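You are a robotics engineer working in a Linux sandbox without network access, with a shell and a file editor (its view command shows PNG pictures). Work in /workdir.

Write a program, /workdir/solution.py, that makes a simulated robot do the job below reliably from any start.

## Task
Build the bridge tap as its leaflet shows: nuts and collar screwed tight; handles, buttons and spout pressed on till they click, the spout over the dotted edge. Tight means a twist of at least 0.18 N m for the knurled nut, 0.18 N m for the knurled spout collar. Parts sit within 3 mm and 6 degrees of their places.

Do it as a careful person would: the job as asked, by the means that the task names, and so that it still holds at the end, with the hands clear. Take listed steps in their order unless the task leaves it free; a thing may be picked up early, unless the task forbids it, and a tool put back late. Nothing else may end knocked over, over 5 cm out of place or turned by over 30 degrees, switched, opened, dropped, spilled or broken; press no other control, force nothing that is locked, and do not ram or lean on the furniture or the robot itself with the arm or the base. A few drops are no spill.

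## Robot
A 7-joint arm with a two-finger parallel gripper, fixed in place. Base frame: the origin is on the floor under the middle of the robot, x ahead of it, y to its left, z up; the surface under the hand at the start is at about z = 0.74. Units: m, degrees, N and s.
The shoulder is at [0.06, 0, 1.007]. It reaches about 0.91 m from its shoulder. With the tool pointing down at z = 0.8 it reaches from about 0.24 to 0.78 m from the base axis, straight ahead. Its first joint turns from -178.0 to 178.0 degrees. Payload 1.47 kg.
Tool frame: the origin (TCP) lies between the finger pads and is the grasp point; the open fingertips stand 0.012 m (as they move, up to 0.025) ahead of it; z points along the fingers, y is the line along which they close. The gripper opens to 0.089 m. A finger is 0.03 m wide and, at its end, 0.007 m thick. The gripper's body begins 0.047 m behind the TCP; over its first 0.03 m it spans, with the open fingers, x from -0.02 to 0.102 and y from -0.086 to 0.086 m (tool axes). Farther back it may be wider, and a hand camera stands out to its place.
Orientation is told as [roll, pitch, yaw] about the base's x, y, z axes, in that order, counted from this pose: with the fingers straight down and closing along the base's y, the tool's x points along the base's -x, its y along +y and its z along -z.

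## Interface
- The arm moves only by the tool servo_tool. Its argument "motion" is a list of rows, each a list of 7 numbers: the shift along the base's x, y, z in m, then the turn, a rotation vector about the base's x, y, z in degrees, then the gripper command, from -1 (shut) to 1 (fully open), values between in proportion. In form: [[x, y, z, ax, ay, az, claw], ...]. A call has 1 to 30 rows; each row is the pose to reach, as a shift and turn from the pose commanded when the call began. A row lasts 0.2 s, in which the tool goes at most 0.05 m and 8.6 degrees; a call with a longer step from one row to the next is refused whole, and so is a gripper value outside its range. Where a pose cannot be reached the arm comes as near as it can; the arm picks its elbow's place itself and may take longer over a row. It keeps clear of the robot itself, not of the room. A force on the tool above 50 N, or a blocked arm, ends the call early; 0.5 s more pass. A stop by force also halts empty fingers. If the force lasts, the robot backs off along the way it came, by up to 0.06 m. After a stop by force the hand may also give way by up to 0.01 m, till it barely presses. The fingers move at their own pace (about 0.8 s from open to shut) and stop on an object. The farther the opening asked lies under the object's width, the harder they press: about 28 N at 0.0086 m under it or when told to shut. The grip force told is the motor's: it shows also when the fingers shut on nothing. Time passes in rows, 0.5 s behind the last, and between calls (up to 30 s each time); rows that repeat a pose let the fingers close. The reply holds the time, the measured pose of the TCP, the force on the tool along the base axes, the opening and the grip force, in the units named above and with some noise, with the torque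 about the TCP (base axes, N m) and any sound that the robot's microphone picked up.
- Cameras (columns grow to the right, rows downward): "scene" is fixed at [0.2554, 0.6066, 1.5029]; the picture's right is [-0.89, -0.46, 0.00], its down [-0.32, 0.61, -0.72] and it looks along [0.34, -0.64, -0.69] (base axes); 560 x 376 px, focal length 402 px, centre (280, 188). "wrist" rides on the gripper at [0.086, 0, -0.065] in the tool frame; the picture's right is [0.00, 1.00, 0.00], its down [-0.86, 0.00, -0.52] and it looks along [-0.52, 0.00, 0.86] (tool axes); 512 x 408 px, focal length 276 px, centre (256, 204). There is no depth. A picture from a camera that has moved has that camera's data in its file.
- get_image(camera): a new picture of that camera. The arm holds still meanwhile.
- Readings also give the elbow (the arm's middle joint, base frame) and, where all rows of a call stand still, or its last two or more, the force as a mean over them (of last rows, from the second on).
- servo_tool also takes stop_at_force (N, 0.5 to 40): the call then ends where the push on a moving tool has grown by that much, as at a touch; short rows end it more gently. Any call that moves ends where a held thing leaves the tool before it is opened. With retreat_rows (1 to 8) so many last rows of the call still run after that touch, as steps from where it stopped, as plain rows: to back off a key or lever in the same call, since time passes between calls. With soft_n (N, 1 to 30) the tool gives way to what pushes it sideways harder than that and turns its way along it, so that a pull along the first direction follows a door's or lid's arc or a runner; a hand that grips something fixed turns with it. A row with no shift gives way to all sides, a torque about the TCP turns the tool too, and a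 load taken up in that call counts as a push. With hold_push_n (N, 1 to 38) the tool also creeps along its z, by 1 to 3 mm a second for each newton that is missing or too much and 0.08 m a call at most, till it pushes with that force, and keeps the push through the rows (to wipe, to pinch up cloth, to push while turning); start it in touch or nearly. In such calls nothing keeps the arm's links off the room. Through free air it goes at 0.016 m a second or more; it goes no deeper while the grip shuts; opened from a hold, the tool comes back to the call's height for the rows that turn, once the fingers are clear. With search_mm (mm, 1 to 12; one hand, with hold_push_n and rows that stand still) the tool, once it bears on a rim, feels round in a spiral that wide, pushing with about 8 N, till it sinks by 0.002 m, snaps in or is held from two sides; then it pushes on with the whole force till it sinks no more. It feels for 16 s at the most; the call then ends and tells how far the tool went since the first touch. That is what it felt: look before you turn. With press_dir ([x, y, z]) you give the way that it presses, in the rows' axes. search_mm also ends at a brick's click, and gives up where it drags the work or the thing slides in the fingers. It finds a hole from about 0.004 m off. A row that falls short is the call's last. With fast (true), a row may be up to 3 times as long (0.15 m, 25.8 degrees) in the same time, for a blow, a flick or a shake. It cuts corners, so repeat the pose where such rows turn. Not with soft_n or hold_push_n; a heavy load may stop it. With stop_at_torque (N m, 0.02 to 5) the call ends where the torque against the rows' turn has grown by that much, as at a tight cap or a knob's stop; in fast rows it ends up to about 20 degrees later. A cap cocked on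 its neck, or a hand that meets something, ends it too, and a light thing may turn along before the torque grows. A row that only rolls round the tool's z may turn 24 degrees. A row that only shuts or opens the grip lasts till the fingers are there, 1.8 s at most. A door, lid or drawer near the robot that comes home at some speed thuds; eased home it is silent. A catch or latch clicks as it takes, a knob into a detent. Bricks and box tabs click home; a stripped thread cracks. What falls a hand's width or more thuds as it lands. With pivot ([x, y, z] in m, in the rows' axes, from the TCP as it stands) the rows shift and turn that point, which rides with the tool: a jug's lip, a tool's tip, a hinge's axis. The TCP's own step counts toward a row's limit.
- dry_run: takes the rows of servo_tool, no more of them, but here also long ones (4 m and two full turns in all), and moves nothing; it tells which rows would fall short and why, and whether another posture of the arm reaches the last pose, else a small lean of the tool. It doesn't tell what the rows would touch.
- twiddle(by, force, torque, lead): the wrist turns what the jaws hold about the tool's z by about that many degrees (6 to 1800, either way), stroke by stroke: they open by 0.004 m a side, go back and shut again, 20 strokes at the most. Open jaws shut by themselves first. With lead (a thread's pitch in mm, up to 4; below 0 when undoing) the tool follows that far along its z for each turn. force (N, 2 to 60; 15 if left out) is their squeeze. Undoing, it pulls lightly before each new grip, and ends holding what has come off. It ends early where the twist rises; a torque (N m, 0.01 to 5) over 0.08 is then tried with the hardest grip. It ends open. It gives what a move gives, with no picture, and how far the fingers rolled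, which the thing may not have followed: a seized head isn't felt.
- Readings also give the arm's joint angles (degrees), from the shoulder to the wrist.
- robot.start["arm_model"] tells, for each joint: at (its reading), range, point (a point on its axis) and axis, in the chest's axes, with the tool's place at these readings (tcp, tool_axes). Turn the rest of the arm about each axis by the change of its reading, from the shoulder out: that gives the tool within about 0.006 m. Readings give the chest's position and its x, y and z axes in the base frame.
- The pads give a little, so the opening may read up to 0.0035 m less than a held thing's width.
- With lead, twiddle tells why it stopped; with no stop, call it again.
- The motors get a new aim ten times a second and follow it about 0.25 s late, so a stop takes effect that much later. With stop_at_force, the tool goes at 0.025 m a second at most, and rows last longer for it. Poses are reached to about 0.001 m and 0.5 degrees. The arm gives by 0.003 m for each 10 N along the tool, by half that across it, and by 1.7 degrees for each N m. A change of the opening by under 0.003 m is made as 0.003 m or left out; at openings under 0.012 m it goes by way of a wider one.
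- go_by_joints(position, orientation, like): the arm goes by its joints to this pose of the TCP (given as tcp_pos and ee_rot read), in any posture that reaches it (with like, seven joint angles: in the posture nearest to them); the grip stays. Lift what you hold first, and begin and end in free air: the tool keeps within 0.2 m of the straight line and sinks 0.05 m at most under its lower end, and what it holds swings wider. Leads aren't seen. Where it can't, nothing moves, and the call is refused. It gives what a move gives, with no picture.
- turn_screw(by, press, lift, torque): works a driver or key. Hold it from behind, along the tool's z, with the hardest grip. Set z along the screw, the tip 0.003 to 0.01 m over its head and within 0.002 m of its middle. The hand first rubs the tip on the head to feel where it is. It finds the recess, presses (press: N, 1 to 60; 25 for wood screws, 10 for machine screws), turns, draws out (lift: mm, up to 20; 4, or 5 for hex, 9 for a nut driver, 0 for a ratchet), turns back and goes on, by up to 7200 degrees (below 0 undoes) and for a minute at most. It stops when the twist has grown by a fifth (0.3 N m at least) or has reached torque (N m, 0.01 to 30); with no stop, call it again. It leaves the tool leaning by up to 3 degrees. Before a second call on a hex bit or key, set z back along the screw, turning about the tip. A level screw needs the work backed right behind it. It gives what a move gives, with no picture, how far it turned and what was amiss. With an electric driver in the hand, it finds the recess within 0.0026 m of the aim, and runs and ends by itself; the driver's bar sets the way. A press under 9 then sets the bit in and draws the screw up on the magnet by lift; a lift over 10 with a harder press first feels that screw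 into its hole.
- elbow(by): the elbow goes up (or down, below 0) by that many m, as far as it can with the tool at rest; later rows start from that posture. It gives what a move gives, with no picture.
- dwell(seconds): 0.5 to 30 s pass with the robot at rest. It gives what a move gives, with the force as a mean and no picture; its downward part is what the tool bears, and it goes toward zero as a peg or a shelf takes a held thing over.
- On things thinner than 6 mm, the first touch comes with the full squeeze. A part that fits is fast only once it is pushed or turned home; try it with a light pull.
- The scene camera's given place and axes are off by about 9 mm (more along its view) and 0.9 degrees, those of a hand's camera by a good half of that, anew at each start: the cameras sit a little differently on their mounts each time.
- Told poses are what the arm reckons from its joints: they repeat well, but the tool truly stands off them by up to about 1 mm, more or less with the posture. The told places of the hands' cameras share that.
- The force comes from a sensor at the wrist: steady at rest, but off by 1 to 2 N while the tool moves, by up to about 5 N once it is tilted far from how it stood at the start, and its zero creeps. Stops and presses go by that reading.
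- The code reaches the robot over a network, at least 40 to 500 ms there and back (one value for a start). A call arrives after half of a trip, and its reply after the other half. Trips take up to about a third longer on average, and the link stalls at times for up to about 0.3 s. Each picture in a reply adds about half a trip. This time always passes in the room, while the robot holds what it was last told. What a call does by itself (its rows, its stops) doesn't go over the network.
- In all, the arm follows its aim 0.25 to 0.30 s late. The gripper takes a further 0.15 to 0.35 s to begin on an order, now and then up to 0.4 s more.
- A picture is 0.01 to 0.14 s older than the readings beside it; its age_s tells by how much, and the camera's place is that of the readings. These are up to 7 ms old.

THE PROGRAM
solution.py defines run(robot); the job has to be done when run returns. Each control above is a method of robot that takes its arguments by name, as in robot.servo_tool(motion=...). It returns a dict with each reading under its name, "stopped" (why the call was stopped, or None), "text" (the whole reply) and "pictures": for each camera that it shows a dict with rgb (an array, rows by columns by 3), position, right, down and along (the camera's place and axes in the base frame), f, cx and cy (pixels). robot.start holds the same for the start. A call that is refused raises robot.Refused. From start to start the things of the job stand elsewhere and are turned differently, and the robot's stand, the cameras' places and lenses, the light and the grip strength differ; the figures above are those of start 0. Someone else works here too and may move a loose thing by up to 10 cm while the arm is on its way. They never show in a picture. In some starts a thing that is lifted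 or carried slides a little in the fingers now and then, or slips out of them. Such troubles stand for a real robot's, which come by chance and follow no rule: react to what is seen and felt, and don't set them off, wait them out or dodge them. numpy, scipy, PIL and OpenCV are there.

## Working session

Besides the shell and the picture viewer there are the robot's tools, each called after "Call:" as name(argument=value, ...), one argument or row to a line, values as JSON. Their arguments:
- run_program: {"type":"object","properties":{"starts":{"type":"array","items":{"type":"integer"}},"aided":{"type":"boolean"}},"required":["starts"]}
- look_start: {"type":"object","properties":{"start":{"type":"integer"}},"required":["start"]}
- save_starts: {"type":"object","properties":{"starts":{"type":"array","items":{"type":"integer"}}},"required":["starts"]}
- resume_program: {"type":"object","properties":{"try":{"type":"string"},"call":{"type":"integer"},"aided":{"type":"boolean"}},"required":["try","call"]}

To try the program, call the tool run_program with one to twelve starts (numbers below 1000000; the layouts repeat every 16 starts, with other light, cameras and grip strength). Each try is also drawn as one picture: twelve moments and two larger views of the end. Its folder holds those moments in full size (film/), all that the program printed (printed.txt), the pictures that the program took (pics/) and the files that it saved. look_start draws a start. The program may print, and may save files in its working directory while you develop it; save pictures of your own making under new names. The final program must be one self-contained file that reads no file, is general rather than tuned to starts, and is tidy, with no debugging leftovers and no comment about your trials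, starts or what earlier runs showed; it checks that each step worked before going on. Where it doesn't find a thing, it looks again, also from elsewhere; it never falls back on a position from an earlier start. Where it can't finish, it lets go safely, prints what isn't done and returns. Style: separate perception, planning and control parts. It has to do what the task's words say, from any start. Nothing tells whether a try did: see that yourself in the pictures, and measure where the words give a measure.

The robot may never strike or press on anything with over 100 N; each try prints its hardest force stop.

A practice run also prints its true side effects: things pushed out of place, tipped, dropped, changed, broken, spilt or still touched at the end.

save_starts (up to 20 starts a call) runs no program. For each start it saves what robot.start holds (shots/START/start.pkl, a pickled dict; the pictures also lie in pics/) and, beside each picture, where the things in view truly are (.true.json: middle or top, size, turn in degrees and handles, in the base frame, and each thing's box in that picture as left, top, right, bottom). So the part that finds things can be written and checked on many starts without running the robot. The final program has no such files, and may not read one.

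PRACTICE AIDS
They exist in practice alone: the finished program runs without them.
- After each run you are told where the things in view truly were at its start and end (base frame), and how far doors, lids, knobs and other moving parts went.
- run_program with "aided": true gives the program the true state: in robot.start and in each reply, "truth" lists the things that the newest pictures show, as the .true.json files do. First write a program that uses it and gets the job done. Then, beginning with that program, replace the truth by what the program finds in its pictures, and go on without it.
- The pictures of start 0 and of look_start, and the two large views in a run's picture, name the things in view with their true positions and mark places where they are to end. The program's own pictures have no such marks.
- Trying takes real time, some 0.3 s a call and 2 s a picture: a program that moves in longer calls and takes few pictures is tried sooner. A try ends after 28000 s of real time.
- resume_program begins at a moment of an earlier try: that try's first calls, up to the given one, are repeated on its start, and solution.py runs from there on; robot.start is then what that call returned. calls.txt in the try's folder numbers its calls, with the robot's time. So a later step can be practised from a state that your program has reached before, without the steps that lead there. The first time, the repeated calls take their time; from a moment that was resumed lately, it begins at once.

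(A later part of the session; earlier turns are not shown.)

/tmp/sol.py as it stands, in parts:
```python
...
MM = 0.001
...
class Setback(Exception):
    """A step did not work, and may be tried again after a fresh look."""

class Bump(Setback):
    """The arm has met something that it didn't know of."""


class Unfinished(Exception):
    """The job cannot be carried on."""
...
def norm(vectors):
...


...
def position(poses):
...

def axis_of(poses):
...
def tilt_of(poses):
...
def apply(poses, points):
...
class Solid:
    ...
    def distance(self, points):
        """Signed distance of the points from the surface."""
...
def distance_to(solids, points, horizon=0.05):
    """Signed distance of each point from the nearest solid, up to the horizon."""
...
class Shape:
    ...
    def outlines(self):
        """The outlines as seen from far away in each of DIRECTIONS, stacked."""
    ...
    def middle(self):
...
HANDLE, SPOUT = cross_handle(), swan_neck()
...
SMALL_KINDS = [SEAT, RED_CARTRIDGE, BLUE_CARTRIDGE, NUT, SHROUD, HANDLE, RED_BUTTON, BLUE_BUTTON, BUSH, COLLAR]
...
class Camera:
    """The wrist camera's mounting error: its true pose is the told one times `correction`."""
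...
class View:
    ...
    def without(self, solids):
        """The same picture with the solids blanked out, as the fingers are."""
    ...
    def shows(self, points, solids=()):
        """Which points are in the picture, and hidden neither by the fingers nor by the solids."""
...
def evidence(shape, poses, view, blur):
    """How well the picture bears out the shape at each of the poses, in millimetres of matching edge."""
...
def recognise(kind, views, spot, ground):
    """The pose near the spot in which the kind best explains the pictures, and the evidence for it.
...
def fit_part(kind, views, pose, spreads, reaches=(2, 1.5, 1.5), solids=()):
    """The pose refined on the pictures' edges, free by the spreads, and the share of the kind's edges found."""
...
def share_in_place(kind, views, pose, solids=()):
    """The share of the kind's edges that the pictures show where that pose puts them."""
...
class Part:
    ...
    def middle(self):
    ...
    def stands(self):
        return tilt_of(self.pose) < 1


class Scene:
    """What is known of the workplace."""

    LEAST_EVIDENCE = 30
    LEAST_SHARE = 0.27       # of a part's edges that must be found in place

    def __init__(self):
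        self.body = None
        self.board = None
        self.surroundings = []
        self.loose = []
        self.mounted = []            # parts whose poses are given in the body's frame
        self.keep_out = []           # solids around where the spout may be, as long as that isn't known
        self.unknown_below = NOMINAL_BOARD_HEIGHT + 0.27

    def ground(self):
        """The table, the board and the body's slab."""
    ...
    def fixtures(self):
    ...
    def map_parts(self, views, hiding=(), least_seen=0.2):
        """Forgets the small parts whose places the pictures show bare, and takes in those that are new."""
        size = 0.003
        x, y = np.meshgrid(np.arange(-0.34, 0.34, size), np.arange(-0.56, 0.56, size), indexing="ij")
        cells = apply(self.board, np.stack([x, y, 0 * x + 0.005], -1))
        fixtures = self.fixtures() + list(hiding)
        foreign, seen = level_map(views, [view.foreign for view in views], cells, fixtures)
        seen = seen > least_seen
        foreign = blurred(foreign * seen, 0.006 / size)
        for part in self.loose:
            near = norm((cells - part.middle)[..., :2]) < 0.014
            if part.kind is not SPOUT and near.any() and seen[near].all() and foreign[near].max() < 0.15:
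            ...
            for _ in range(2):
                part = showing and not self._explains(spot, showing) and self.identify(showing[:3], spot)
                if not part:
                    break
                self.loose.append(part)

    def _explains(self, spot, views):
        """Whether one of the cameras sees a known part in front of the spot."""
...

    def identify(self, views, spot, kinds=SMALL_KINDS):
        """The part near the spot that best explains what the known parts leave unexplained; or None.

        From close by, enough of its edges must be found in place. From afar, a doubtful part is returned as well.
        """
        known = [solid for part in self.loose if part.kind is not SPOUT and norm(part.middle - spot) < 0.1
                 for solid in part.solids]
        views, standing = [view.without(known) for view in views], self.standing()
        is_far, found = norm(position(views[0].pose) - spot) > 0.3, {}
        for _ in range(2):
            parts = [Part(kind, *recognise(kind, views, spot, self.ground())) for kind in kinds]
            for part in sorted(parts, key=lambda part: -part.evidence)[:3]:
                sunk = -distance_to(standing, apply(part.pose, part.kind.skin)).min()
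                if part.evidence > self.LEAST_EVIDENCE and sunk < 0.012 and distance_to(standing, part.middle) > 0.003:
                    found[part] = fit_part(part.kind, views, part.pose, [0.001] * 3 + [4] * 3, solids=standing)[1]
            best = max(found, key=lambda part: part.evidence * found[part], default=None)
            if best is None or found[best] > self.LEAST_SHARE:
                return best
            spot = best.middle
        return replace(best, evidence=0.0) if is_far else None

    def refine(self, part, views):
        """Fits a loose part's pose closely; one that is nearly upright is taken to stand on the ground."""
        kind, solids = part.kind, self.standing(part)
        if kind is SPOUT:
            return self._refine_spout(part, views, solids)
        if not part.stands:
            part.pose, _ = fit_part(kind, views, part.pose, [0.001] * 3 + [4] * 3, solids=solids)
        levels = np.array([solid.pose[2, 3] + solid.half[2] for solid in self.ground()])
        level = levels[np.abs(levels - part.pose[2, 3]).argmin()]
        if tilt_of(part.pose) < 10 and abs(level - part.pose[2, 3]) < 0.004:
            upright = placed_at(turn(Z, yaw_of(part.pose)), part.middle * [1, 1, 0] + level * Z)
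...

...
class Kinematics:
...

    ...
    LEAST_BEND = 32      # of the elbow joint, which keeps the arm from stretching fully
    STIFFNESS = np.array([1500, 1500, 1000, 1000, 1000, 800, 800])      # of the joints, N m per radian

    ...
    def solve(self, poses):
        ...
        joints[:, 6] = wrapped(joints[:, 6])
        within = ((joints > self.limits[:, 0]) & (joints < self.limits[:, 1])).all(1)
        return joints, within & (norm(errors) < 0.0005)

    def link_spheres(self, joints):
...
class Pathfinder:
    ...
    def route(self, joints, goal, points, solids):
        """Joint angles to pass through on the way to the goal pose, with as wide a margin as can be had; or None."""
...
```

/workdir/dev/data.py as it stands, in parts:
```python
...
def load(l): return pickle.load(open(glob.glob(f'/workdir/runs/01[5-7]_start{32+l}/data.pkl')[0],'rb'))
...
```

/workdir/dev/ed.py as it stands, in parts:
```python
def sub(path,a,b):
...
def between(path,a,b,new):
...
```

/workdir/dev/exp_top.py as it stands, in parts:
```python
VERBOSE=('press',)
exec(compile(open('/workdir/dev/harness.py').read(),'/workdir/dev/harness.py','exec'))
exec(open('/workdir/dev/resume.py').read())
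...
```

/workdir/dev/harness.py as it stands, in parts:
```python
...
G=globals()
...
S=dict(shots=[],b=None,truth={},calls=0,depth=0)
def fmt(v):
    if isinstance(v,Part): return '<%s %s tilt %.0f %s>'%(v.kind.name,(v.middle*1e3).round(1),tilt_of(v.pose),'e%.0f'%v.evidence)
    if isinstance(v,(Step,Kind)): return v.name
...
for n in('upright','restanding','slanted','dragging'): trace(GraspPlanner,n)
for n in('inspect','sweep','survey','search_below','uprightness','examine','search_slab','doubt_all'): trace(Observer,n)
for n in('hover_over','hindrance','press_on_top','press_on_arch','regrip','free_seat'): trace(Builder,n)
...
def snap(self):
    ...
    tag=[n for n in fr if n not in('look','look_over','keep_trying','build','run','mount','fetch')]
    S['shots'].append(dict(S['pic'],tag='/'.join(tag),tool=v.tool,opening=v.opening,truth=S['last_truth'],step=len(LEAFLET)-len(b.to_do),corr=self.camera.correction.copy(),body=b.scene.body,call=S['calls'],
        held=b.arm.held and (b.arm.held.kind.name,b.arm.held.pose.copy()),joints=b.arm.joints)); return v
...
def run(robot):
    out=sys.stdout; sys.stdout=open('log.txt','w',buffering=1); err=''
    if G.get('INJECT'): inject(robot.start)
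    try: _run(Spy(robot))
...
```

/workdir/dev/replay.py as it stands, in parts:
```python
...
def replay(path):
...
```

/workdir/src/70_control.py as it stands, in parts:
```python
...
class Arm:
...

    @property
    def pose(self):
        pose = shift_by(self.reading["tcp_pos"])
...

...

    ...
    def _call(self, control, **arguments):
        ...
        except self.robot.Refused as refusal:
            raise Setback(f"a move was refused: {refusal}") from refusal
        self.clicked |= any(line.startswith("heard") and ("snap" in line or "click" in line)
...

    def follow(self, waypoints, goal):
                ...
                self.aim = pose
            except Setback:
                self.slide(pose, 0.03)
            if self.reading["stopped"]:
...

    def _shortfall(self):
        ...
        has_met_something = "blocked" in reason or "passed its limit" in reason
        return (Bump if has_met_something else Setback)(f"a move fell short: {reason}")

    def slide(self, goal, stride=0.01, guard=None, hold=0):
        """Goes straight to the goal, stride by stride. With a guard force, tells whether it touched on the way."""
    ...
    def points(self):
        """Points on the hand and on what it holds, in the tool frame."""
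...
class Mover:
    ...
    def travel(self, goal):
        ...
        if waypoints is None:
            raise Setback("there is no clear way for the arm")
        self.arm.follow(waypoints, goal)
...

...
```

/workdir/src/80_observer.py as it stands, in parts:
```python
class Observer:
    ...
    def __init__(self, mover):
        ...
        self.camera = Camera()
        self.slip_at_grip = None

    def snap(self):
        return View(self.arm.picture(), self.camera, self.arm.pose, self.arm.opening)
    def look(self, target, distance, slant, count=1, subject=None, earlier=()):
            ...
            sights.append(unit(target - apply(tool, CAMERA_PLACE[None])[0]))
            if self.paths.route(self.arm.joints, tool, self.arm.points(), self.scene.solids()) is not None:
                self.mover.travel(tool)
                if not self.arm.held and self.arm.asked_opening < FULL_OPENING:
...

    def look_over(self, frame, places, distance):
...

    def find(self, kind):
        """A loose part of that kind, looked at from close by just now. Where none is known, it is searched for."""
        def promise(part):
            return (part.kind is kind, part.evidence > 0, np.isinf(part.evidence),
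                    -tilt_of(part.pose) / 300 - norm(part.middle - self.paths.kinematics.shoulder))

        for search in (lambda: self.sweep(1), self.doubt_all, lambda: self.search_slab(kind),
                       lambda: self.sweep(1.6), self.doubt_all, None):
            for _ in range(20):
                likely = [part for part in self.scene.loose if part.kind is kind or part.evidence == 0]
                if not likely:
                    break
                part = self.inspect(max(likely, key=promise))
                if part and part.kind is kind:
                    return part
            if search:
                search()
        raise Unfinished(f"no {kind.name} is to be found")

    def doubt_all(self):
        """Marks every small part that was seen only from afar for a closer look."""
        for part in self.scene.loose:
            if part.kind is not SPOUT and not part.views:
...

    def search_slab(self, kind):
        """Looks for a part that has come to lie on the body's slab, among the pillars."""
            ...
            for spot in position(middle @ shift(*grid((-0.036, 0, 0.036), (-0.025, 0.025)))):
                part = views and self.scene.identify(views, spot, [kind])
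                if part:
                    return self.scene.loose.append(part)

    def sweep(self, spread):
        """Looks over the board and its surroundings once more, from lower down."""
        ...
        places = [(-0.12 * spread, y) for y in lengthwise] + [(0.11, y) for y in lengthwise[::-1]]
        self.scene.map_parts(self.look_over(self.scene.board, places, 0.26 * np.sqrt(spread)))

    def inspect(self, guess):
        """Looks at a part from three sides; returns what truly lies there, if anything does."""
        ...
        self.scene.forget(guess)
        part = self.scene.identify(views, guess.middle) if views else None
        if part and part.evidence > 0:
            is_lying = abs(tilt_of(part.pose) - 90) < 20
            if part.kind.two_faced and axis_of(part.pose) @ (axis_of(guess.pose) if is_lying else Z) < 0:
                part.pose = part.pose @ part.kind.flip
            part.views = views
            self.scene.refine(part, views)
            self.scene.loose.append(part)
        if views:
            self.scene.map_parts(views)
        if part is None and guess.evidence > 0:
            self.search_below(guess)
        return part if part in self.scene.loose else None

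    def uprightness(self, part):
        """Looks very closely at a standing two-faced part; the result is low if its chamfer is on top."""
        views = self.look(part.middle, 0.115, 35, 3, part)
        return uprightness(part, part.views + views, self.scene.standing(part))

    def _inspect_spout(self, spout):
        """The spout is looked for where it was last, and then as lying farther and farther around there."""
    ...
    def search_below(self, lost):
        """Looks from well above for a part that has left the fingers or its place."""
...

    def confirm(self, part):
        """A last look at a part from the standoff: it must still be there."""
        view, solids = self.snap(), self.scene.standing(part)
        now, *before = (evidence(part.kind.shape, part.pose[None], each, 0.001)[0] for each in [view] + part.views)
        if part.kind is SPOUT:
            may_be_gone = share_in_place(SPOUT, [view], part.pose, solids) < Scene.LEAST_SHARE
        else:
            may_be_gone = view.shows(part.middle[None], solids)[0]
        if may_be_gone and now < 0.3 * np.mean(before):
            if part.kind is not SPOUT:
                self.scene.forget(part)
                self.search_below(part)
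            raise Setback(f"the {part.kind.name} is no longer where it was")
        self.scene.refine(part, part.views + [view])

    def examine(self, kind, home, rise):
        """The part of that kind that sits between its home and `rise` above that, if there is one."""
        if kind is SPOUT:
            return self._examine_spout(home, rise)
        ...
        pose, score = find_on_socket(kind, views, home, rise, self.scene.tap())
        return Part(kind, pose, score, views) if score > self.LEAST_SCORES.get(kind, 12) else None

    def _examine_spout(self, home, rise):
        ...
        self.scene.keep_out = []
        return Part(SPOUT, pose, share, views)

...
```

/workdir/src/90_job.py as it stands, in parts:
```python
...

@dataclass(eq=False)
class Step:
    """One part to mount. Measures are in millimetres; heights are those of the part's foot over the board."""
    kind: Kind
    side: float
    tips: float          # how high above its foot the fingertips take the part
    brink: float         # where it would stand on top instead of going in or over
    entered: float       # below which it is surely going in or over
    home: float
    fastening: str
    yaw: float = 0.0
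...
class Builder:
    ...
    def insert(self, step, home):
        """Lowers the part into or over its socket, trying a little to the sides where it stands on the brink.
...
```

```bash
cd /workdir; cat dev/mk_cand.py; cat dev/t_x.py | head -60; cat dev/data.py; cat dev/replay.py; ls v dev; ls runs | tail -40
```

```text
from replay import *
import random
G=Scene.identify.__globals__; R=random.Random(0); LOG=[]; CUR={}
_rec=G['recognise']; _fit=G['fit_part']; _id=Scene.identify; _lm=G['level_map']
def rec(kind,*a): r=_rec(kind,*a); CUR['ev'][kind.name]=r[1]; return r
def fit(kind,*a,**k): r=_fit(kind,*a,**k); CUR['sh'][kind.name]=r[1]; return r
def lm(views,images,cells,solids): r=_lm(views,images,cells,solids); CUR['map']=(cells,)+r; return r
def ident(self,views,spot,*a):
    CUR.update(ev={},sh={}); p=_id(self,views,spot,*a); at=p.middle if p else spot
    T=[t for t in CUR['T'] if norm((np.array(t['centre'])-at)[:2])<.02]
    cells,fo,seen=CUR['map']; i,j=np.unravel_index(norm((cells-spot)[...,:2]).argmin(),fo.shape); pad=lambda m:np.pad(m,20)[i:i+41,j:j+41].astype('f2')
    LOG.append(dict(run=CUR['run'],tag=CUR['tag'],kind=p and p.kind.name,e=p and p.evidence,ev=CUR['ev'],sh=CUR['sh'],true=T and KIND[T[0]['name']].name or None,ttilt=T and T[0]['tilt'],tilt=p and tilt_of(p.pose),
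      local=apply(inverse(self.board),at[None])[0],at=at,n=len(views),dist=norm(position(views[0].pose)-spot),fix=distance_to(self.fixtures(),at,.2),sur=distance_to(self.surroundings,at,.2),fo=pad(fo),seen=pad(seen),
      each=p and [evidence(p.kind.shape,p.pose[None],v,.0003)[0] for v in views],spout=min([norm((np.array(t['centre'])-at)[:2]) for t in CUR['S']]+[1])))
    return p
G.update(recognise=rec,fit_part=fit,level_map=lm); Scene.identify=ident
fs=[f[:-9] for f in sorted(glob.glob('/workdir/runs/0[23][1-9]_*/data.pkl')) if f[-22:-19] not in('029',)][::-1][int(sys.argv[1])::2]
for path in fs:
    try: d,sc=replay(path)
    except Exception as e: print(path,e); continue
    groups=[[s for s in d['shots'] if s['tag'].startswith('survey')][-15:-7]]; cur=[]; more=[]
    for s in d['shots']+[dict(tag='')]:
        if cur and (s['tag']!=cur[0]['tag'] or len(cur)==3 and 'sweep' not in s['tag']): more.append(cur); cur=[]
        if s['tag'].endswith(('sweep','search_below','inspect')): cur.append(s)
    for tag,n in(('sweep',2),('search_below',4),('inspect',10)):
        L=[g for g in more if g[0]['tag'].endswith(tag)]; groups+=R.sample(L,min(n if '032' in path or tag!='inspect' else 2,len(L)))
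    for g in groups:
        CUR.update(run=path[-12:],tag=g[0]['tag'].split('/')[-1].replace('_find_body','survey'),T=trues(g),S=[t for s in g for t in s['truth'] if 'swan' in t['name'] and t['centre'][2]<.8])
        sc.mounted=[Part(st.kind,st.place) for st in LEAFLET[:g[0]['step']]]; sc.loose=[Part(SPOUT,sc.board@SPOUT_ON_STAND)]
        sc.map_parts([s['v'] for s in g])
    pickle.dump(LOG,open('/workdir/v/cand%s.pkl'%sys.argv[1],'wb')); print(path,len(LOG),flush=True)
from base import *
from scipy.optimize import minimize
L=sum((pickle.load(open('/workdir/v/cand%d.pkl'%i,'rb')) for i in(0,1)),[]); L=[c for c in L if c['spout']>.14 and c['kind']]
np.set_printoptions(precision=2); KN={k.name:k for k in SMALL_KINDS}
for c in L:
    c['s']=c['sh'].get(c['kind'],0); c['E']=c['ev'].get(c['kind'],0); c['out']=max(abs(c['local'][0])-.125,abs(c['local'][1])-.37,0)
    fo=c['fo'].astype('f4')*(c['seen']>.2); r=np.hypot(*np.mgrid[-20:21,-20:21])*3; b=blurred(fo,2); c['peak']=b[20,20]; c['ring']=b[(r>40)&(r<46)].max(); c['unseen']=(c['seen'][r<30]<=.2).mean()
    c['rel']=c['E']/(KN[c['kind']].shape.outlines.length.mean()*1e3); c['one']=c['n']==1; c['near']=c['fix']<.02; c['chrome']=c['kind'] in('valve shroud','spout collar'); c['1']=1; c['worst']=min(c['each'])/max(max(c['each']),1); c['tilted']=25<c['tilt']<155
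print({k:round(KN[k].shape.outlines.length.mean()*1e3) for k in KN})
y=np.array([bool(c['true']) for c in L])
for F in (['1','s','rel','out','one','near','peak','ring','unseen','chrome','worst','tilted'],['1','s','rel','out','near','one'],['1','s','rel','out','near'],['1','s','rel','out'],['1','rel','out','near'],['1','rel','out','near','one'],['1','rel','out','near','chrome']):
    A=np.array([[c[k] for k in F] for c in L],float); w=minimize(lambda w:np.logaddexp(0,-(2*y-1)*(A@w)).sum()+.002*w@w,np.zeros(len(F))).x; z=A@w
    print(dict(zip(F,w.round(1).tolist())),'loss %.0f'%np.logaddexp(0,-(2*y-1)*z).sum(),'real<0',(z[y]<0).sum(),'real<-2',(z[y]<-2).sum(),'ph>0',(z[~y]>0).sum(),'ph>-2',(z[~y]>-2).sum(),(~y).sum())
    if len(F)==6 and 's' in F:
        for i in np.argsort(-z*~y)[:14]: c=L[i]; print('    ',c['run'],c['tag'],c['kind'],c['at']*1e3,'E%.0f s%.2f n%d z%.1f t%.0f'%(c['E'],c['s'],c['n'],z[i],c['tilt']))
import glob,pickle,numpy as np,cv2
def load(l): return pickle.load(open(glob.glob(f'/workdir/runs/01[5-7]_start{32+l}/data.pkl')[0],'rb'))
def sheet(ims,cols,path='/workdir/v/a.png',gamma=1):
    h=max(i.shape[0] for i in ims); w=max(i.shape[1] for i in ims); ims=[np.pad(i,((0,h-i.shape[0]),(0,w-i.shape[1]),(0,0))) for i in ims]
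    ims+= [ims[0]*0]*(-len(ims)%cols)
    im=np.vstack([np.hstack(ims[i:i+cols]) for i in range(0,len(ims),cols)])
    cv2.imwrite(path,(255*(im[...,::-1]/255.)**gamma).astype('u1'))
def crop(s,c,half=.034,n=240,corr=np.eye(4)):
    C=np.eye(4); C[:3,:3]=np.c_[s['right'],s['down'],s['along']]; C[:3,3]=s['position']; C=C@corr
    z=np.array(c)-C[:3,3]; z/=np.linalg.norm(z); x=np.cross(z,[0,0,1.]); x/=np.linalg.norm(x); y=np.cross(z,x)
    a,b=np.meshgrid(np.linspace(-half,half,n),np.linspace(-half,half,n)); P=(np.array(c)+a[...,None]*x+b[...,None]*y-C[:3,3])@C[:3,:3]
    return cv2.remap(s['rgb'],(P[...,0]/P[...,2]*s['f']+255.5).astype('f4'),(P[...,1]/P[...,2]*s['f']+203.5).astype('f4'),cv2.INTER_CUBIC)
from base import *
import re
KN={k.name:k for k in SMALL_KINDS+[SPOUT]}
def replay(path):
    d=pickle.load(open(path+'/data.pkl','rb')); cam=Camera(); cam.correction=d['shots'][-1]['corr']
    for s in d['shots']: s['v']=View(s,cam,s['tool'],s['opening'])
    sv=[s for s in d['shots'] if s['tag'].startswith('survey')]; d['over']=[s['v'] for s in sv[:-7]]
    sc=Scene(); sc.body=d['shots'][len(sv)]['body']; sc.map_fixtures(d['over']); sc.unknown_below=0
    return d,sc
def triples(d,tag='find/inspect',n=3):
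    out=[];cur=[]
    for s in d['shots']:
        if s['tag']==tag:
            cur.append(s)
            if len(cur)==n: out.append(cur); cur=[]
        else: cur=[]
    return out
def aim_of(S):
    "the point that the cameras were aimed at (bearing unknown): centre column planes + height"
    A=[s['v'].told[:3,0] for s in S]+[Z*.3]; b=[s['v'].told[:3,0]@position(s['v'].told) for s in S]+[.3*.76]
    return np.linalg.lstsq(np.array(A),np.array(b),rcond=None)[0]
def trues(S):
    out=[]
    for s in S[::-1]:
        for t in s['truth']:
            if t['name'] in KIND and all(norm(np.subtract(t['centre'],u['centre']))>.004 for u in out): out.append(t)
    return out
dev:
__pycache__
ba.py
base.py
build.py
collect.py
data.py
dims.py
dims2.py
ed.py
exp.py
exp_arm.py
exp_drag.py
exp_fric.py
exp_top.py
handov.py
harness.py
lay.py
lib0.py
lib1.py
mk_cal.py
mk_cand.py
mk_held.py
mk_sp.py
rect.py
replay.py
resume.py
runs
sm.py
st.py
st2.py
stub_inject.py
t_arm.py
t_cal.py
t_col.py
t_fix.py
t_held.py
t_leaf.py
t_map.py
t_map2.py
t_mem.py
t_one.py
t_plan.py
t_prof.py
t_rec.py
t_ring.py
t_sl.py
t_sp.py
t_sp2.py
t_stat.py
t_v.py
t_x.py
t_y.py
t_z.py

v:
a.png
b.png
cal.pkl
cals.pkl
cand0.pkl
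cand1.pkl
held.pkl
hovers.pkl
l10.pkl
o1.txt
o2.txt
parts0.pkl
parts1.pkl
parts10.pkl
parts11.pkl
parts12.pkl
parts13.pkl
parts14.pkl
parts15.pkl
parts2.pkl
parts3.pkl
parts4.pkl
parts5.pkl
parts6.pkl
parts7.pkl
parts8.pkl
parts9.pkl
rec0.pkl
rec3.pkl
rec8.pkl
rings.pkl
spouts.pkl
spouts_init.pkl
x.npy
x.png
021_start71
021_start72
021_start73
021_start75
021_start76
021_start77
021_start79
022_start10
023_start84
023_start89
023_start90
023_start94
024_start90
025_start100
025_start101
025_start103
025_start106
025_start111
025_start96
025_start98
025_start99
026_start106
027_start112
027_start113
027_start118
027_start119
027_start121
027_start123
028_start96
029_start96
030_start96
031_start96
032_start122
032_start127
032_start129
032_start130
032_start131
032_start132
032_start134
032_start135
```

```bash
cd /workdir/dev; cat > t_x.py <<'E'
from base import *
L=sum((pickle.load(open('/workdir/v/cand%d.pkl'%i,'rb')) for i in(0,1)),[]); L=[c for c in L if c['spout']>.14]
print(Counter((c['tag'],bool(c['kind']),bool(c['true'])) for c in L))
print('wrong kind')
for c in L:
    if c['true'] and c['kind']!=c['true']:
        k=c['kind']; t=c['true']
        print(c['run'][-8:],c['tag'][:6],'d%.2f n%d'%(c['dist'],c['n']),'true',t,c['ttilt'],'E%.0f s%.2f'%(c['ev'].get(t,0),c['sh'].get(t,0)),'| got',k,'E%.0f s%.2f'%(c['ev'].get(k,0),c['sh'].get(k,0)))
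E
OMP_NUM_THREADS=1 python3 t_x.py | cut -c1-150 | awk 'NR<3 || NR%2==0' | head -80
```

```text
Counter({('survey', True, True): 378, ('inspect', True, True): 215, ('inspect', True, False): 155, ('search_below', True, False): 145, ('search_below'
wrong kind
start135 search d0.37 n1 true cross handle 0 E38 s0.24 | got spout collar E49 s0.27
start135 inspec d0.38 n1 true cross handle 0 E4 s0.00 | got valve shroud E34 s0.04
start131 inspec d0.14 n2 true spout collar 90 E51 s0.18 | got None E0 s0.00
_start96 inspec d0.31 n1 true cross handle 0 E20 s0.00 | got spout collar E63 s0.46
start106 search d0.56 n1 true spout bush 0 E59 s0.00 | got spout collar E79 s0.38
_start89 inspec d0.18 n1 true spout collar 0 E29 s0.00 | got valve shroud E58 s0.32
_start69 inspec d0.44 n1 true blue button 0 E26 s0.00 | got valve seat E62 s0.59
_start65 inspec d0.36 n1 true spout collar 0 E25 s0.00 | got None E0 s0.00
start132 search d0.52 n2 true cross handle 0 E27 s0.00 | got spout collar E32 s0.46
start132 inspec d0.17 n2 true blue button 180 E18 s0.00 | got None E0 s0.00
start130 inspec d0.19 n1 true cross handle 0 E21 s0.00 | got None E0 s0.00
start122 inspec d0.39 n1 true spout collar 0 E-3 s0.00 | got None E0 s0.00
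_start98 sweep d0.31 n1 true valve seat 107 E35 s0.00 | got valve shroud E88 s0.07
_start98 sweep d0.26 n3 true cross handle 31 E34 s0.13 | got None E0 s0.00
_start98 search d0.60 n2 true cross handle 0 E-4 s0.00 | got None E0 s0.00
start111 survey d0.38 n3 true valve shroud 0 E144 s0.45 | got spout collar E150 s0.43
start103 search d0.67 n1 true cross handle 0 E62 s0.44 | got valve shroud E78 s0.35
start100 sweep d0.28 n2 true red cartridge 3 E-56 s0.00 | got valve shroud E96 s0.29
_start90 survey d0.39 n3 true valve shroud 0 E145 s0.39 | got spout collar E122 s0.48
_start84 search d0.47 n1 true cross handle 56 E51 s0.00 | got valve seat E78 s0.66
_start84 search d0.38 n2 true cross handle 56 E56 s0.43 | got valve seat E55 s0.49
_start77 inspec d0.19 n1 true spout collar 0 E19 s0.00 | got None E0 s0.00
```

```bash
cd /workdir/dev; cat > t_x.py <<'E'
from base import *
L=sum((pickle.load(open('/workdir/v/cand%d.pkl'%i,'rb')) for i in(0,1)),[]); L=[c for c in L if c['spout']>.14]
KN={k.name:k for k in SMALL_KINDS}
for c in L:
    if not c['kind']: continue
    c['s']=c['sh'].get(c['kind'],0); c['E']=c['ev'].get(c['kind'],0); c['out']=max(abs(c['local'][0])-.125,abs(c['local'][1])-.37,0)
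    c['rel']=c['E']/(KN[c['kind']].shape.outlines.length.mean()*1e3)
    c['z']=3.7*c['s']+1.8*c['rel']-24*c['out']-2.4*(c['fix']<.02)-2.7*(c['n']==1)
print({k:round(KN[k].shape.outlines.length.mean()*1e3) for k in KN})
q=lambda x:np.percentile(x,[0,5,25,50,75,95,100]).round(2) if len(x) else ''
for tag in('survey','sweep','search_below','inspect'):
  for real in (1,0):
    A=[c for c in L if c['kind'] and c['tag']==tag and bool(c['true'])==real]; print(tag,real,len(A),q([c['z'] for c in A]))
print('close, 3 views')
for k in KN:
    A=[c for c in L if c['kind']==k and c['true']==k and c['dist']<.22 and c['n']>=2]; print(k,len(A),'rel',q([c['rel'] for c in A]),'s',q([c['s'] for c in A]))
A=[c for c in L if c['kind'] and not c['true'] and c['dist']<.25]
print('close phantoms',len(A))
for c in sorted(A,key=lambda c:-c['z'])[:12]: print(c['run'],c['kind'],'n%d E%.0f s%.2f rel%.2f out%.2f fix%.3f z%.1f'%(c['n'],c['E'],c['s'],c['rel'],c['out'],c['fix'],c['z']))
print('real outs',q([c['out'] for c in L if c['kind'] and c['true']]))
E
OMP_NUM_THREADS=1 python3 t_x.py | cut -c1-150; grep -c "inspect" ../runs/032_*/log.txt; grep -h "inspect\|doubt\|sweep\|search_" ../runs/032_start131/log.txt | cut -c1-170 | sed -n '14,50p'
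```

```text
{'valve seat': 117, 'red cartridge': 166, 'blue cartridge': 166, 'knurled nut': 171, 'valve shroud': 174, 'cross handle': 276, 'red button': 95, 'blue
survey 1 392 [-0.39  1.46  2.84  3.65  4.41  5.26  5.87]
survey 0 20 [-8.72 -6.04 -4.61 -3.08 -2.23 -1.16 -0.45]
sweep 1 38 [-1.54  1.77  2.31  3.08  3.95  5.04  5.78]
sweep 0 26 [-8.76 -8.28 -5.89 -4.52 -3.5  -0.54  0.96]
search_below 1 121 [-2.89 -0.62  0.87  2.22  3.48  4.31  5.04]
search_below 0 145 [-7.25 -5.33 -3.   -1.2   0.16  3.54  4.7 ]
inspect 1 220 [-2.84 -0.84  0.68  2.54  3.74  4.67  5.41]
inspect 0 155 [-8.45 -6.74 -4.87 -2.29 -0.55  0.68  4.54]
close, 3 views
valve seat 7 rel [0.94 0.95 0.98 1.   1.07 1.1  1.11] s [0.79 0.79 0.8  0.81 0.87 0.88 0.88]
red cartridge 5 rel [0.82 0.83 0.88 0.88 0.96 0.98 0.99] s [0.42 0.42 0.44 0.54 0.55 0.56 0.56]
blue cartridge 8 rel [0.7  0.72 0.78 0.83 0.86 0.94 0.97] s [0.5  0.5  0.52 0.56 0.58 0.59 0.59]
knurled nut 13 rel [0.85 0.92 1.14 1.17 1.25 1.31 1.33] s [0.58 0.58 0.62 0.71 0.77 0.84 0.87]
valve shroud 12 rel [0.62 0.7  0.84 0.88 0.95 0.98 0.99] s [0.46 0.46 0.47 0.5  0.53 0.56 0.57]
cross handle 19 rel [0.24 0.26 0.35 0.38 0.41 0.44 0.47] s [0.36 0.37 0.43 0.45 0.51 0.54 0.56]
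red button 12 rel [0.52 0.58 0.82 0.89 0.97 1.02 1.05] s [0.39 0.4  0.61 0.73 0.77 0.78 0.79]
blue button 12 rel [0.46 0.59 0.71 0.79 0.86 0.95 0.97] s [0.46 0.52 0.64 0.71 0.77 0.81 0.81]
spout bush 18 rel [0.39 0.64 0.75 0.81 0.86 0.92 0.94] s [0.4  0.51 0.57 0.62 0.67 0.73 0.73]
spout collar 16 rel [0.49 0.69 0.88 0.94 0.95 1.   1.01] s [0.53 0.54 0.59 0.62 0.68 0.69 0.69]
close phantoms 13
/023_start90 knurled nut n3 E193 s0.68 rel1.13 out0.00 fix0.189 z4.5
/023_start90 red button n3 E87 s0.71 rel0.92 out0.00 fix0.025 z4.3
/023_start90 red button n3 E86 s0.70 rel0.91 out0.00 fix0.025 z4.2
/023_start90 red button n3 E88 s0.68 rel0.93 out0.00 fix0.025 z4.2
/023_start90 valve shroud n3 E155 s0.53 rel0.89 out0.00 fix0.064 z3.5
/023_start90 valve shroud n3 E150 s0.49 rel0.86 out0.00 fix0.064 z3.4
/023_start90 valve shroud n3 E153 s0.48 rel0.88 out0.00 fix0.064 z3.4
/023_start90 cross handle n3 E128 s0.48 rel0.46 out0.00 fix0.073 z2.6
/023_start90 cross handle n3 E123 s0.48 rel0.44 out0.00 fix0.073 z2.6
/023_start90 cross handle n3 E90 s0.43 rel0.33 out0.00 fix0.049 z2.2
/025_start98 spout bush n1 E37 s0.70 rel0.28 out0.00 fix0.034 z0.4
025_start100 valve seat n1 E36 s0.36 rel0.31 out0.00 fix0.070 z-0.8
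real outs [0.   0.   0.   0.   0.   0.04 0.2 ]
../runs/032_start122/log.txt:35
../runs/032_start127/log.txt:26
../runs/032_start129/log.txt:22
../runs/032_start130/log.txt:23
../runs/032_start131/log.txt:75
../runs/032_start132/log.txt:66
../runs/032_start134/log.txt:14
../runs/032_start135/log.txt:75
#676 1279s inspect(<cross handle [ 584.9 -308.2  766.3] tilt 4 e108>) ->   cpu30
#688 1304s inspect(<cross handle [651.5 183.3 766.1] tilt 1 e104>) -> <cross handle [651.  182.8 765.1] tilt 0 e112> 
#758 1412s inspect(<cross handle [ 656.9 -320.9  765.3] tilt 1 e121>) -> <cross handle [ 656.6 -320.7  765.1] tilt 0 e130>  cpu6
#806 1488s inspect(<red button [ 593.4 -416.1  760.1] tilt 2 e86>) -> <red button [ 593.  -416.9  759.1] tilt 0 e92> 
#851 1556s inspect(<blue button [659.4 285.1 760. ] tilt 11 e92>) -> <blue button [659.9 284.7 759.2] tilt 0 e88> 
#895 1627s inspect(<spout bush [785.7 208.7 744.2] tilt 3 e82>) -> <spout bush [785.3 208.6 745.1] tilt 0 e118> 
#928 1682s inspect(<spout bush [470.1 319.5 745.2] tilt 0 einf>) -> <spout bush [470.3 319.1 745.1] tilt 0 e120> 
#1019 1829s search_below(<spout collar [550.2  19.2 769. ] tilt 28 e75>) ->  
#1019 1829s inspect(<spout collar [550.2  19.2 769. ] tilt 28 e75>) ->   cpu11
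#1029 1843s inspect(<spout collar [576.5 346.8 758.2] tilt 97 e102>) -> <spout collar [575.9 345.2 756. ] tilt 91 e79> 
#1067 1901s inspect(<spout collar [470.3 329.6 751.5] tilt 8 einf>) -> <spout collar [470.1 330.3 749.7] tilt 180 e129> 
#1101 1960s inspect(<spout collar [470.2 329.7 756.8] tilt 90 einf>) -> <spout collar [471.4 331.2 758. ] tilt 98 e63> 
#1119 1984s search_below(<spout collar [471.4 331.2 758. ] tilt 98 e63>) ->  
#1145 2025s search_below(<spout collar [822.4 -59.5 761.3] tilt 63 e69>) ->   cpu18
#1145 2025s inspect(<spout collar [822.4 -59.5 761.3] tilt 63 e69>) ->   cpu21
#1168 2073s search_below(<spout collar [861.   94.8 759. ] tilt 70 e95>) ->  
#1168 2073s inspect(<spout collar [861.   94.8 759. ] tilt 70 e95>) ->  
#1180 2091s inspect(<spout collar [ 279.1 -125.4  759.8] tilt 40 e0>) ->   cpu4
#1201 2129s search_below(<spout collar [505.9 -71.2 768.5] tilt 150 e36>) ->   cpu11
#1201 2129s inspect(<spout collar [505.9 -71.2 768.5] tilt 150 e36>) ->   cpu17
#1217 2159s inspect(<spout collar [ 937.8 -382.1  758.7] tilt 82 e0>) ->   cpu7
#1230 2185s inspect(<spout collar [823.2 -48.1 760.8] tilt 138 e0>) ->   cpu8
#1241 2208s inspect(<valve shroud [ 421.7 -540.5  766.1] tilt 66 e0>) ->   cpu10
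#1259 2245s search_below(<spout collar [ 527.1 -422.4  763. ] tilt 59 e34>) ->  
#1259 2245s inspect(<spout collar [ 527.1 -422.4  763. ] tilt 59 e34>) ->   cpu10
#1269 2263s inspect(<valve shroud [785.  -54.1 763. ] tilt 74 e0>) ->   cpu60
#1289 2297s search_below(<spout collar [ 507.9 -274.2  758.3] tilt 29 e56>) ->  
#1289 2297s inspect(<spout collar [ 507.9 -274.2  758.3] tilt 29 e56>) ->   cpu8
#1314 2340s search_below(<spout collar [531.7 -44.6 770.3] tilt 107 e50>) ->  
#1314 2340s inspect(<spout collar [531.7 -44.6 770.3] tilt 107 e50>) ->   cpu5
#1343 2398s search_below(<spout collar [ 751.2 -178.8  768.4] tilt 154 e51>) ->  
#1343 2398s inspect(<spout collar [ 751.2 -178.8  768.4] tilt 154 e51>) ->   cpu13
#1377 2469s search_below(<spout collar [ 807.3 -375.9  758.1] tilt 30 e49>) ->  
#1377 2469s inspect(<spout collar [ 807.3 -375.9  758.1] tilt 30 e49>) ->   cpu16
#1390 2491s inspect(<valve shroud [ 795.3 -254.5  763.1] tilt 86 e0>) ->   cpu9
#1425 2573s search_below(<spout collar [ 800.3 -390.1  759.6] tilt 35 e54>) ->   cpu4
#1425 2573s inspect(<spout collar [ 800.3 -390.1  759.6] tilt 35 e54>) ->   cpu19
```

```bash
cd /workdir; cp -r src /tmp/src_bak033; cat > /tmp/e.py <<'E'
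import sys; sys.path.insert(0,'/workdir/dev')
from ed import *
sub('src/00_head.py','''class Bump(Setback):
    """The arm has met something that it didn't know of."""
''','''class NoWay(Setback):
    """The arm can't get to where it should."""


class Bump(Setback):
    """The arm has met something that it didn't know of."""
''')
between('src/38_scene.py','@dataclass(eq=False)\nclass Part:','    @property\n    def solids(self):','''@dataclass(eq=False)
class Part:
    kind: Kind
    pose: np.ndarray
    belief: float = np.inf                            # log odds that something lies there; infinite if it was put there
    share: float = 1.0                                # of its edges that was found in place
    evidence: dict = field(default_factory=dict)      # for each kind that it was compared with
    views: list = field(default_factory=list)         # from close by

''')
sub('src/38_scene.py','''        return tilt_of(self.pose) < 1

''','''        return tilt_of(self.pose) < 1

    def promise(self, kind):
        """Rough log odds that a close look will show it to be of that kind."""
        if kind is self.kind:
            return min(self.belief, 1.5)
        if kind not in self.evidence:
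            return -np.inf
        lead = self.evidence[self.kind] - self.evidence[kind]
        return min(self.belief, 1.5) - (6 if self.views else 2) - max(lead, 0) / 25

''')
sub('src/38_scene.py','''        self.keep_out = []           # solids''','''        self.bare = []               # points where a part was looked for in vain
        self.keep_out = []           # solids''')
sub('src/38_scene.py','''                part = showing and not self._explains(spot, showing) and self.identify(showing[:3], spot)
                if not part:
                    break
''','''                part = showing and not self._explains(spot, showing) and self.identify(showing[:3], spot)
                if not part or part.share < self.LEAST_SHARE and norm(position(showing[0].pose) - spot) < 0.24:
                    break
''')
between('src/38_scene.py','    def identify(self','    def refine(self','''    def identify(self, views, spot, kinds=SMALL_KINDS):
        """The part near the spot that best explains what the known parts leave unexplained; or None."""
        known = [solid for part in self.loose if part.kind is not SPOUT and norm(part.middle - spot) < 0.1
                 for solid in part.solids]
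        views, standing, found = [view.without(known) for view in views], self.standing(), []
        for _ in range(2):
            fits = {kind: recognise(kind, views, spot, self.ground()) for kind in kinds}
            scores = {kind: score for kind, (_, score) in fits.items()}
            for kind in sorted(kinds, key=scores.get, reverse=True)[:3]:
                part = Part(kind, fits[kind][0], evidence=scores)
                sunk = -distance_to(standing, apply(part.pose, kind.skin)).min()
                if scores[kind] > self.LEAST_EVIDENCE and sunk < 0.012 and distance_to(standing, part.middle) > 0.003:
                    part.share = fit_part(kind, views, part.pose, [0.001] * 3 + [4] * 3, solids=standing)[1]
                    part.belief = self._belief(part, len(views))
                    found.append(part)
            best = max(found, key=lambda part: part.evidence[part.kind] * part.share, default=None)
            if best is None or best.share > self.LEAST_SHARE:
                break
            spot = best.middle
        return best

    def _belief(self, part, view_count):
        """Weighs a find's fit against what breeds false ones: a single view, and the clutter beside open board."""
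        fullness = part.evidence[part.kind] * MM / part.kind.shape.outlines.length.mean()
        off_board = np.clip(self.ground()[1].distance(part.middle * [1, 1, 0] + self.board[2, 3] * Z), 0, 0.13)
        by_fixture = distance_to(self.fixtures(), part.middle) < 0.02
        in_vain = sum(norm(point - part.middle) < 0.025 for point in self.bare)
        return (3.7 * part.share + 1.8 * fullness
                - 24 * off_board - 2.4 * by_fixture - 2.7 * (view_count == 1) - 2.5 * in_vain)

''')
sub('src/50_kinematics.py','''        within = ((joints > self.limits[:, 0]) & (joints < self.limits[:, 1])).all(1)
        return joints, within & (norm(errors) < 0.0005)''','''        within = ((joints > self.limits[:, 0]) & (joints < self.limits[:, 1])).all(1)
        off_body = norm((position(poses) - self.shoulder)[:, :2]) > self.BODY_RADIUS
        return joints, within & off_body & (norm(errors) < 0.0005)''')
sub('src/50_kinematics.py','''    STIFFNESS =''','''    BODY_RADIUS = 0.2    # the TCP keeps that far from the arm's own column
    STIFFNESS =''')
sub('src/70_control.py','raise Setback(f"a move was refused','raise NoWay(f"a move was refused')
sub('src/70_control.py','''            except Setback:
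                self.slide(pose, 0.03)''','''            except NoWay:
                self.slide(pose, 0.03)''')
sub('src/70_control.py','(Bump if has_met_something else Setback)','(Bump if has_met_something else NoWay)')
sub('src/70_control.py','raise Setback("there is no clear way','raise NoWay("there is no clear way')
sub('src/80_observer.py','''        self.slip_at_grip = None
''','''        self.slip_at_grip = None
        self.last_missed = np.zeros(3)      # where a part last seemed to have gone
''')
sub('src/80_observer.py','''            if self.paths.route(self.arm.joints, tool, self.arm.points(), self.scene.solids()) is not None:
''','''            with suppress(NoWay):
''')
between('src/80_observer.py','    def find(self, kind)','    def search_slab','''    def find(self, kind):
        """A loose part of that kind, looked at from close by just now.

        The likeliest guesses are inspected first; between them and less likely ones come wider and wider searches.
        """
        def rank(part):
            ease = -tilt_of(part.pose) / 300 - norm(part.middle - self.paths.kinematics.shoulder)
            return part.promise(kind), np.isinf(part.belief), ease

        for least_promise, search in ((-1, lambda: self.sweep(1)), (-2.5, lambda: self.search_slab(kind)),
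                                      (-4, lambda: self.sweep(1.6)), (-8, lambda: None)):
            for _ in range(15):
                guess = max(self.scene.loose, key=rank, default=None)
                if guess is None or guess.promise(kind) < least_promise:
                    break
                part = self.inspect(guess)
                if part and part.kind is kind and part.belief > least_promise:
                    return part
            search()
        raise Unfinished(f"no {kind.name} is to be found")

''')
sub('src/80_observer.py','''                part = views and self.scene.identify(views, spot, [kind])
                if part:
                    return self.scene.loose.append(part)
''','''                part = views and self.scene.identify(views, spot, [kind])
                if part and part.share > Scene.LEAST_SHARE:
                    self.scene.loose.append(part)
''')
sub('src/80_observer.py','''        self.scene.map_parts(self.look_over(self.scene.board, places, 0.26 * np.sqrt(spread)))
''','''        views = self.look_over(self.scene.board, places, 0.26 * np.sqrt(spread))
        self.scene.loose = [part for part in self.scene.loose if part.belief > 1 or part.views]
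        self.scene.map_parts(views)
''')
between('src/80_observer.py','        part = self.scene.identify(views, guess.middle) if views','    def uprightness','''        part = self.scene.identify(views, guess.middle) if views else None
        is_expected = part and part.kind is guess.kind and norm(part.middle - guess.middle) < 0.012 and guess.belief > 1
        if part and part.share > Scene.LEAST_SHARE * (0.55 if is_expected else 1):
            is_lying = abs(tilt_of(part.pose) - 90) < 20
            if part.kind.two_faced and axis_of(part.pose) @ (axis_of(guess.pose) if is_lying else Z) < 0:
                part.pose = part.pose @ part.kind.flip
            part.views, part.belief = views, max(part.belief, guess.belief) if is_expected else part.belief
            if guess.views and part.kind is guess.kind:
                part.evidence = {}
            self.scene.refine(part, views)
            self.scene.loose.append(part)
        else:
            self.scene.bare.append(guess.middle)
        if views:
            self.scene.map_parts(views)
        if part not in self.scene.loose and guess.belief > 1:
            self.search_below(guess)
        return part if part in self.scene.loose else None

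''')
between('src/80_observer.py','    def confirm(self','    def examine(self','''    def confirm(self, part):
        """A last look at a part from the standoff: it must still be there.

        One that was missed from here before, and then found in place, just shows badly from this side.
        """
        view, solids = self.snap(), self.scene.standing(part)
        now, *before = (evidence(part.kind.shape, part.pose[None], each, 0.001)[0] for each in [view] + part.views)
        if part.kind is SPOUT:
            may_be_gone = share_in_place(SPOUT, [view], part.pose, solids) < Scene.LEAST_SHARE
        else:
            may_be_gone = view.shows(part.middle[None], solids)[0]
        if not may_be_gone or now > 0.3 * np.mean(before):
            self.scene.refine(part, part.views + [view])
        elif norm(part.middle - self.last_missed) > 0.004:
            self.last_missed = part.middle
            raise Setback(f"the {part.kind.name} does not show where it was")

''')
sub('src/80_observer.py','Part(kind, pose, score, views) if','Part(kind, pose, views=views) if')
sub('src/80_observer.py','Part(SPOUT, pose, share, views)','Part(SPOUT, pose, views=views)')
sub('dev/harness.py',"'e%.0f'%v.evidence","'b%.1f s%.2f e%.0f'%(v.belief,v.share,v.evidence.get(v.kind,0))")
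sub('dev/harness.py',",'doubt_all'","")
sub('dev/harness.py',"    S['shots'].append(dict(","    S['save'](dict(")
sub('dev/harness.py',"    if G.get('INJECT'): inject","    sf=open('shots.pkl','wb'); S['save']=lambda s:(pickle.dump(s,sf),sf.flush())\n    if G.get('INJECT'): inject")
sub('dev/replay.py',"    d=pickle.load(open(path+'/data.pkl','rb')); cam=Camera();","    d=pickle.load(open(path+'/data.pkl','rb')) if os.path.exists(path+'/data.pkl') else {}; d['shots']=d.get('shots') or stream(path+'/shots.pkl'); cam=Camera();")
sub('dev/replay.py',"import re\n","import re,os\ndef stream(p):\n    f=open(p,'rb'); L=[]\n    try:\n        while True: L.append(pickle.load(f))\n    except EOFError: return L\n")
E
python3 /tmp/e.py; grep -n "evidence" src/80_observer.py src/90_job.py src/70_control.py; python3 dev/build.py /tmp/sol.py
```

```text
src/80_observer.py:126:                part.evidence = {}
src/80_observer.py:174:        now, *before = (evidence(part.kind.shape, part.pose[None], each, 0.001)[0] for each in [view] + part.views)
undefined set()
unused ['run', '_']
foreign attrs on own objects set()
2595 lines; long: 0
```

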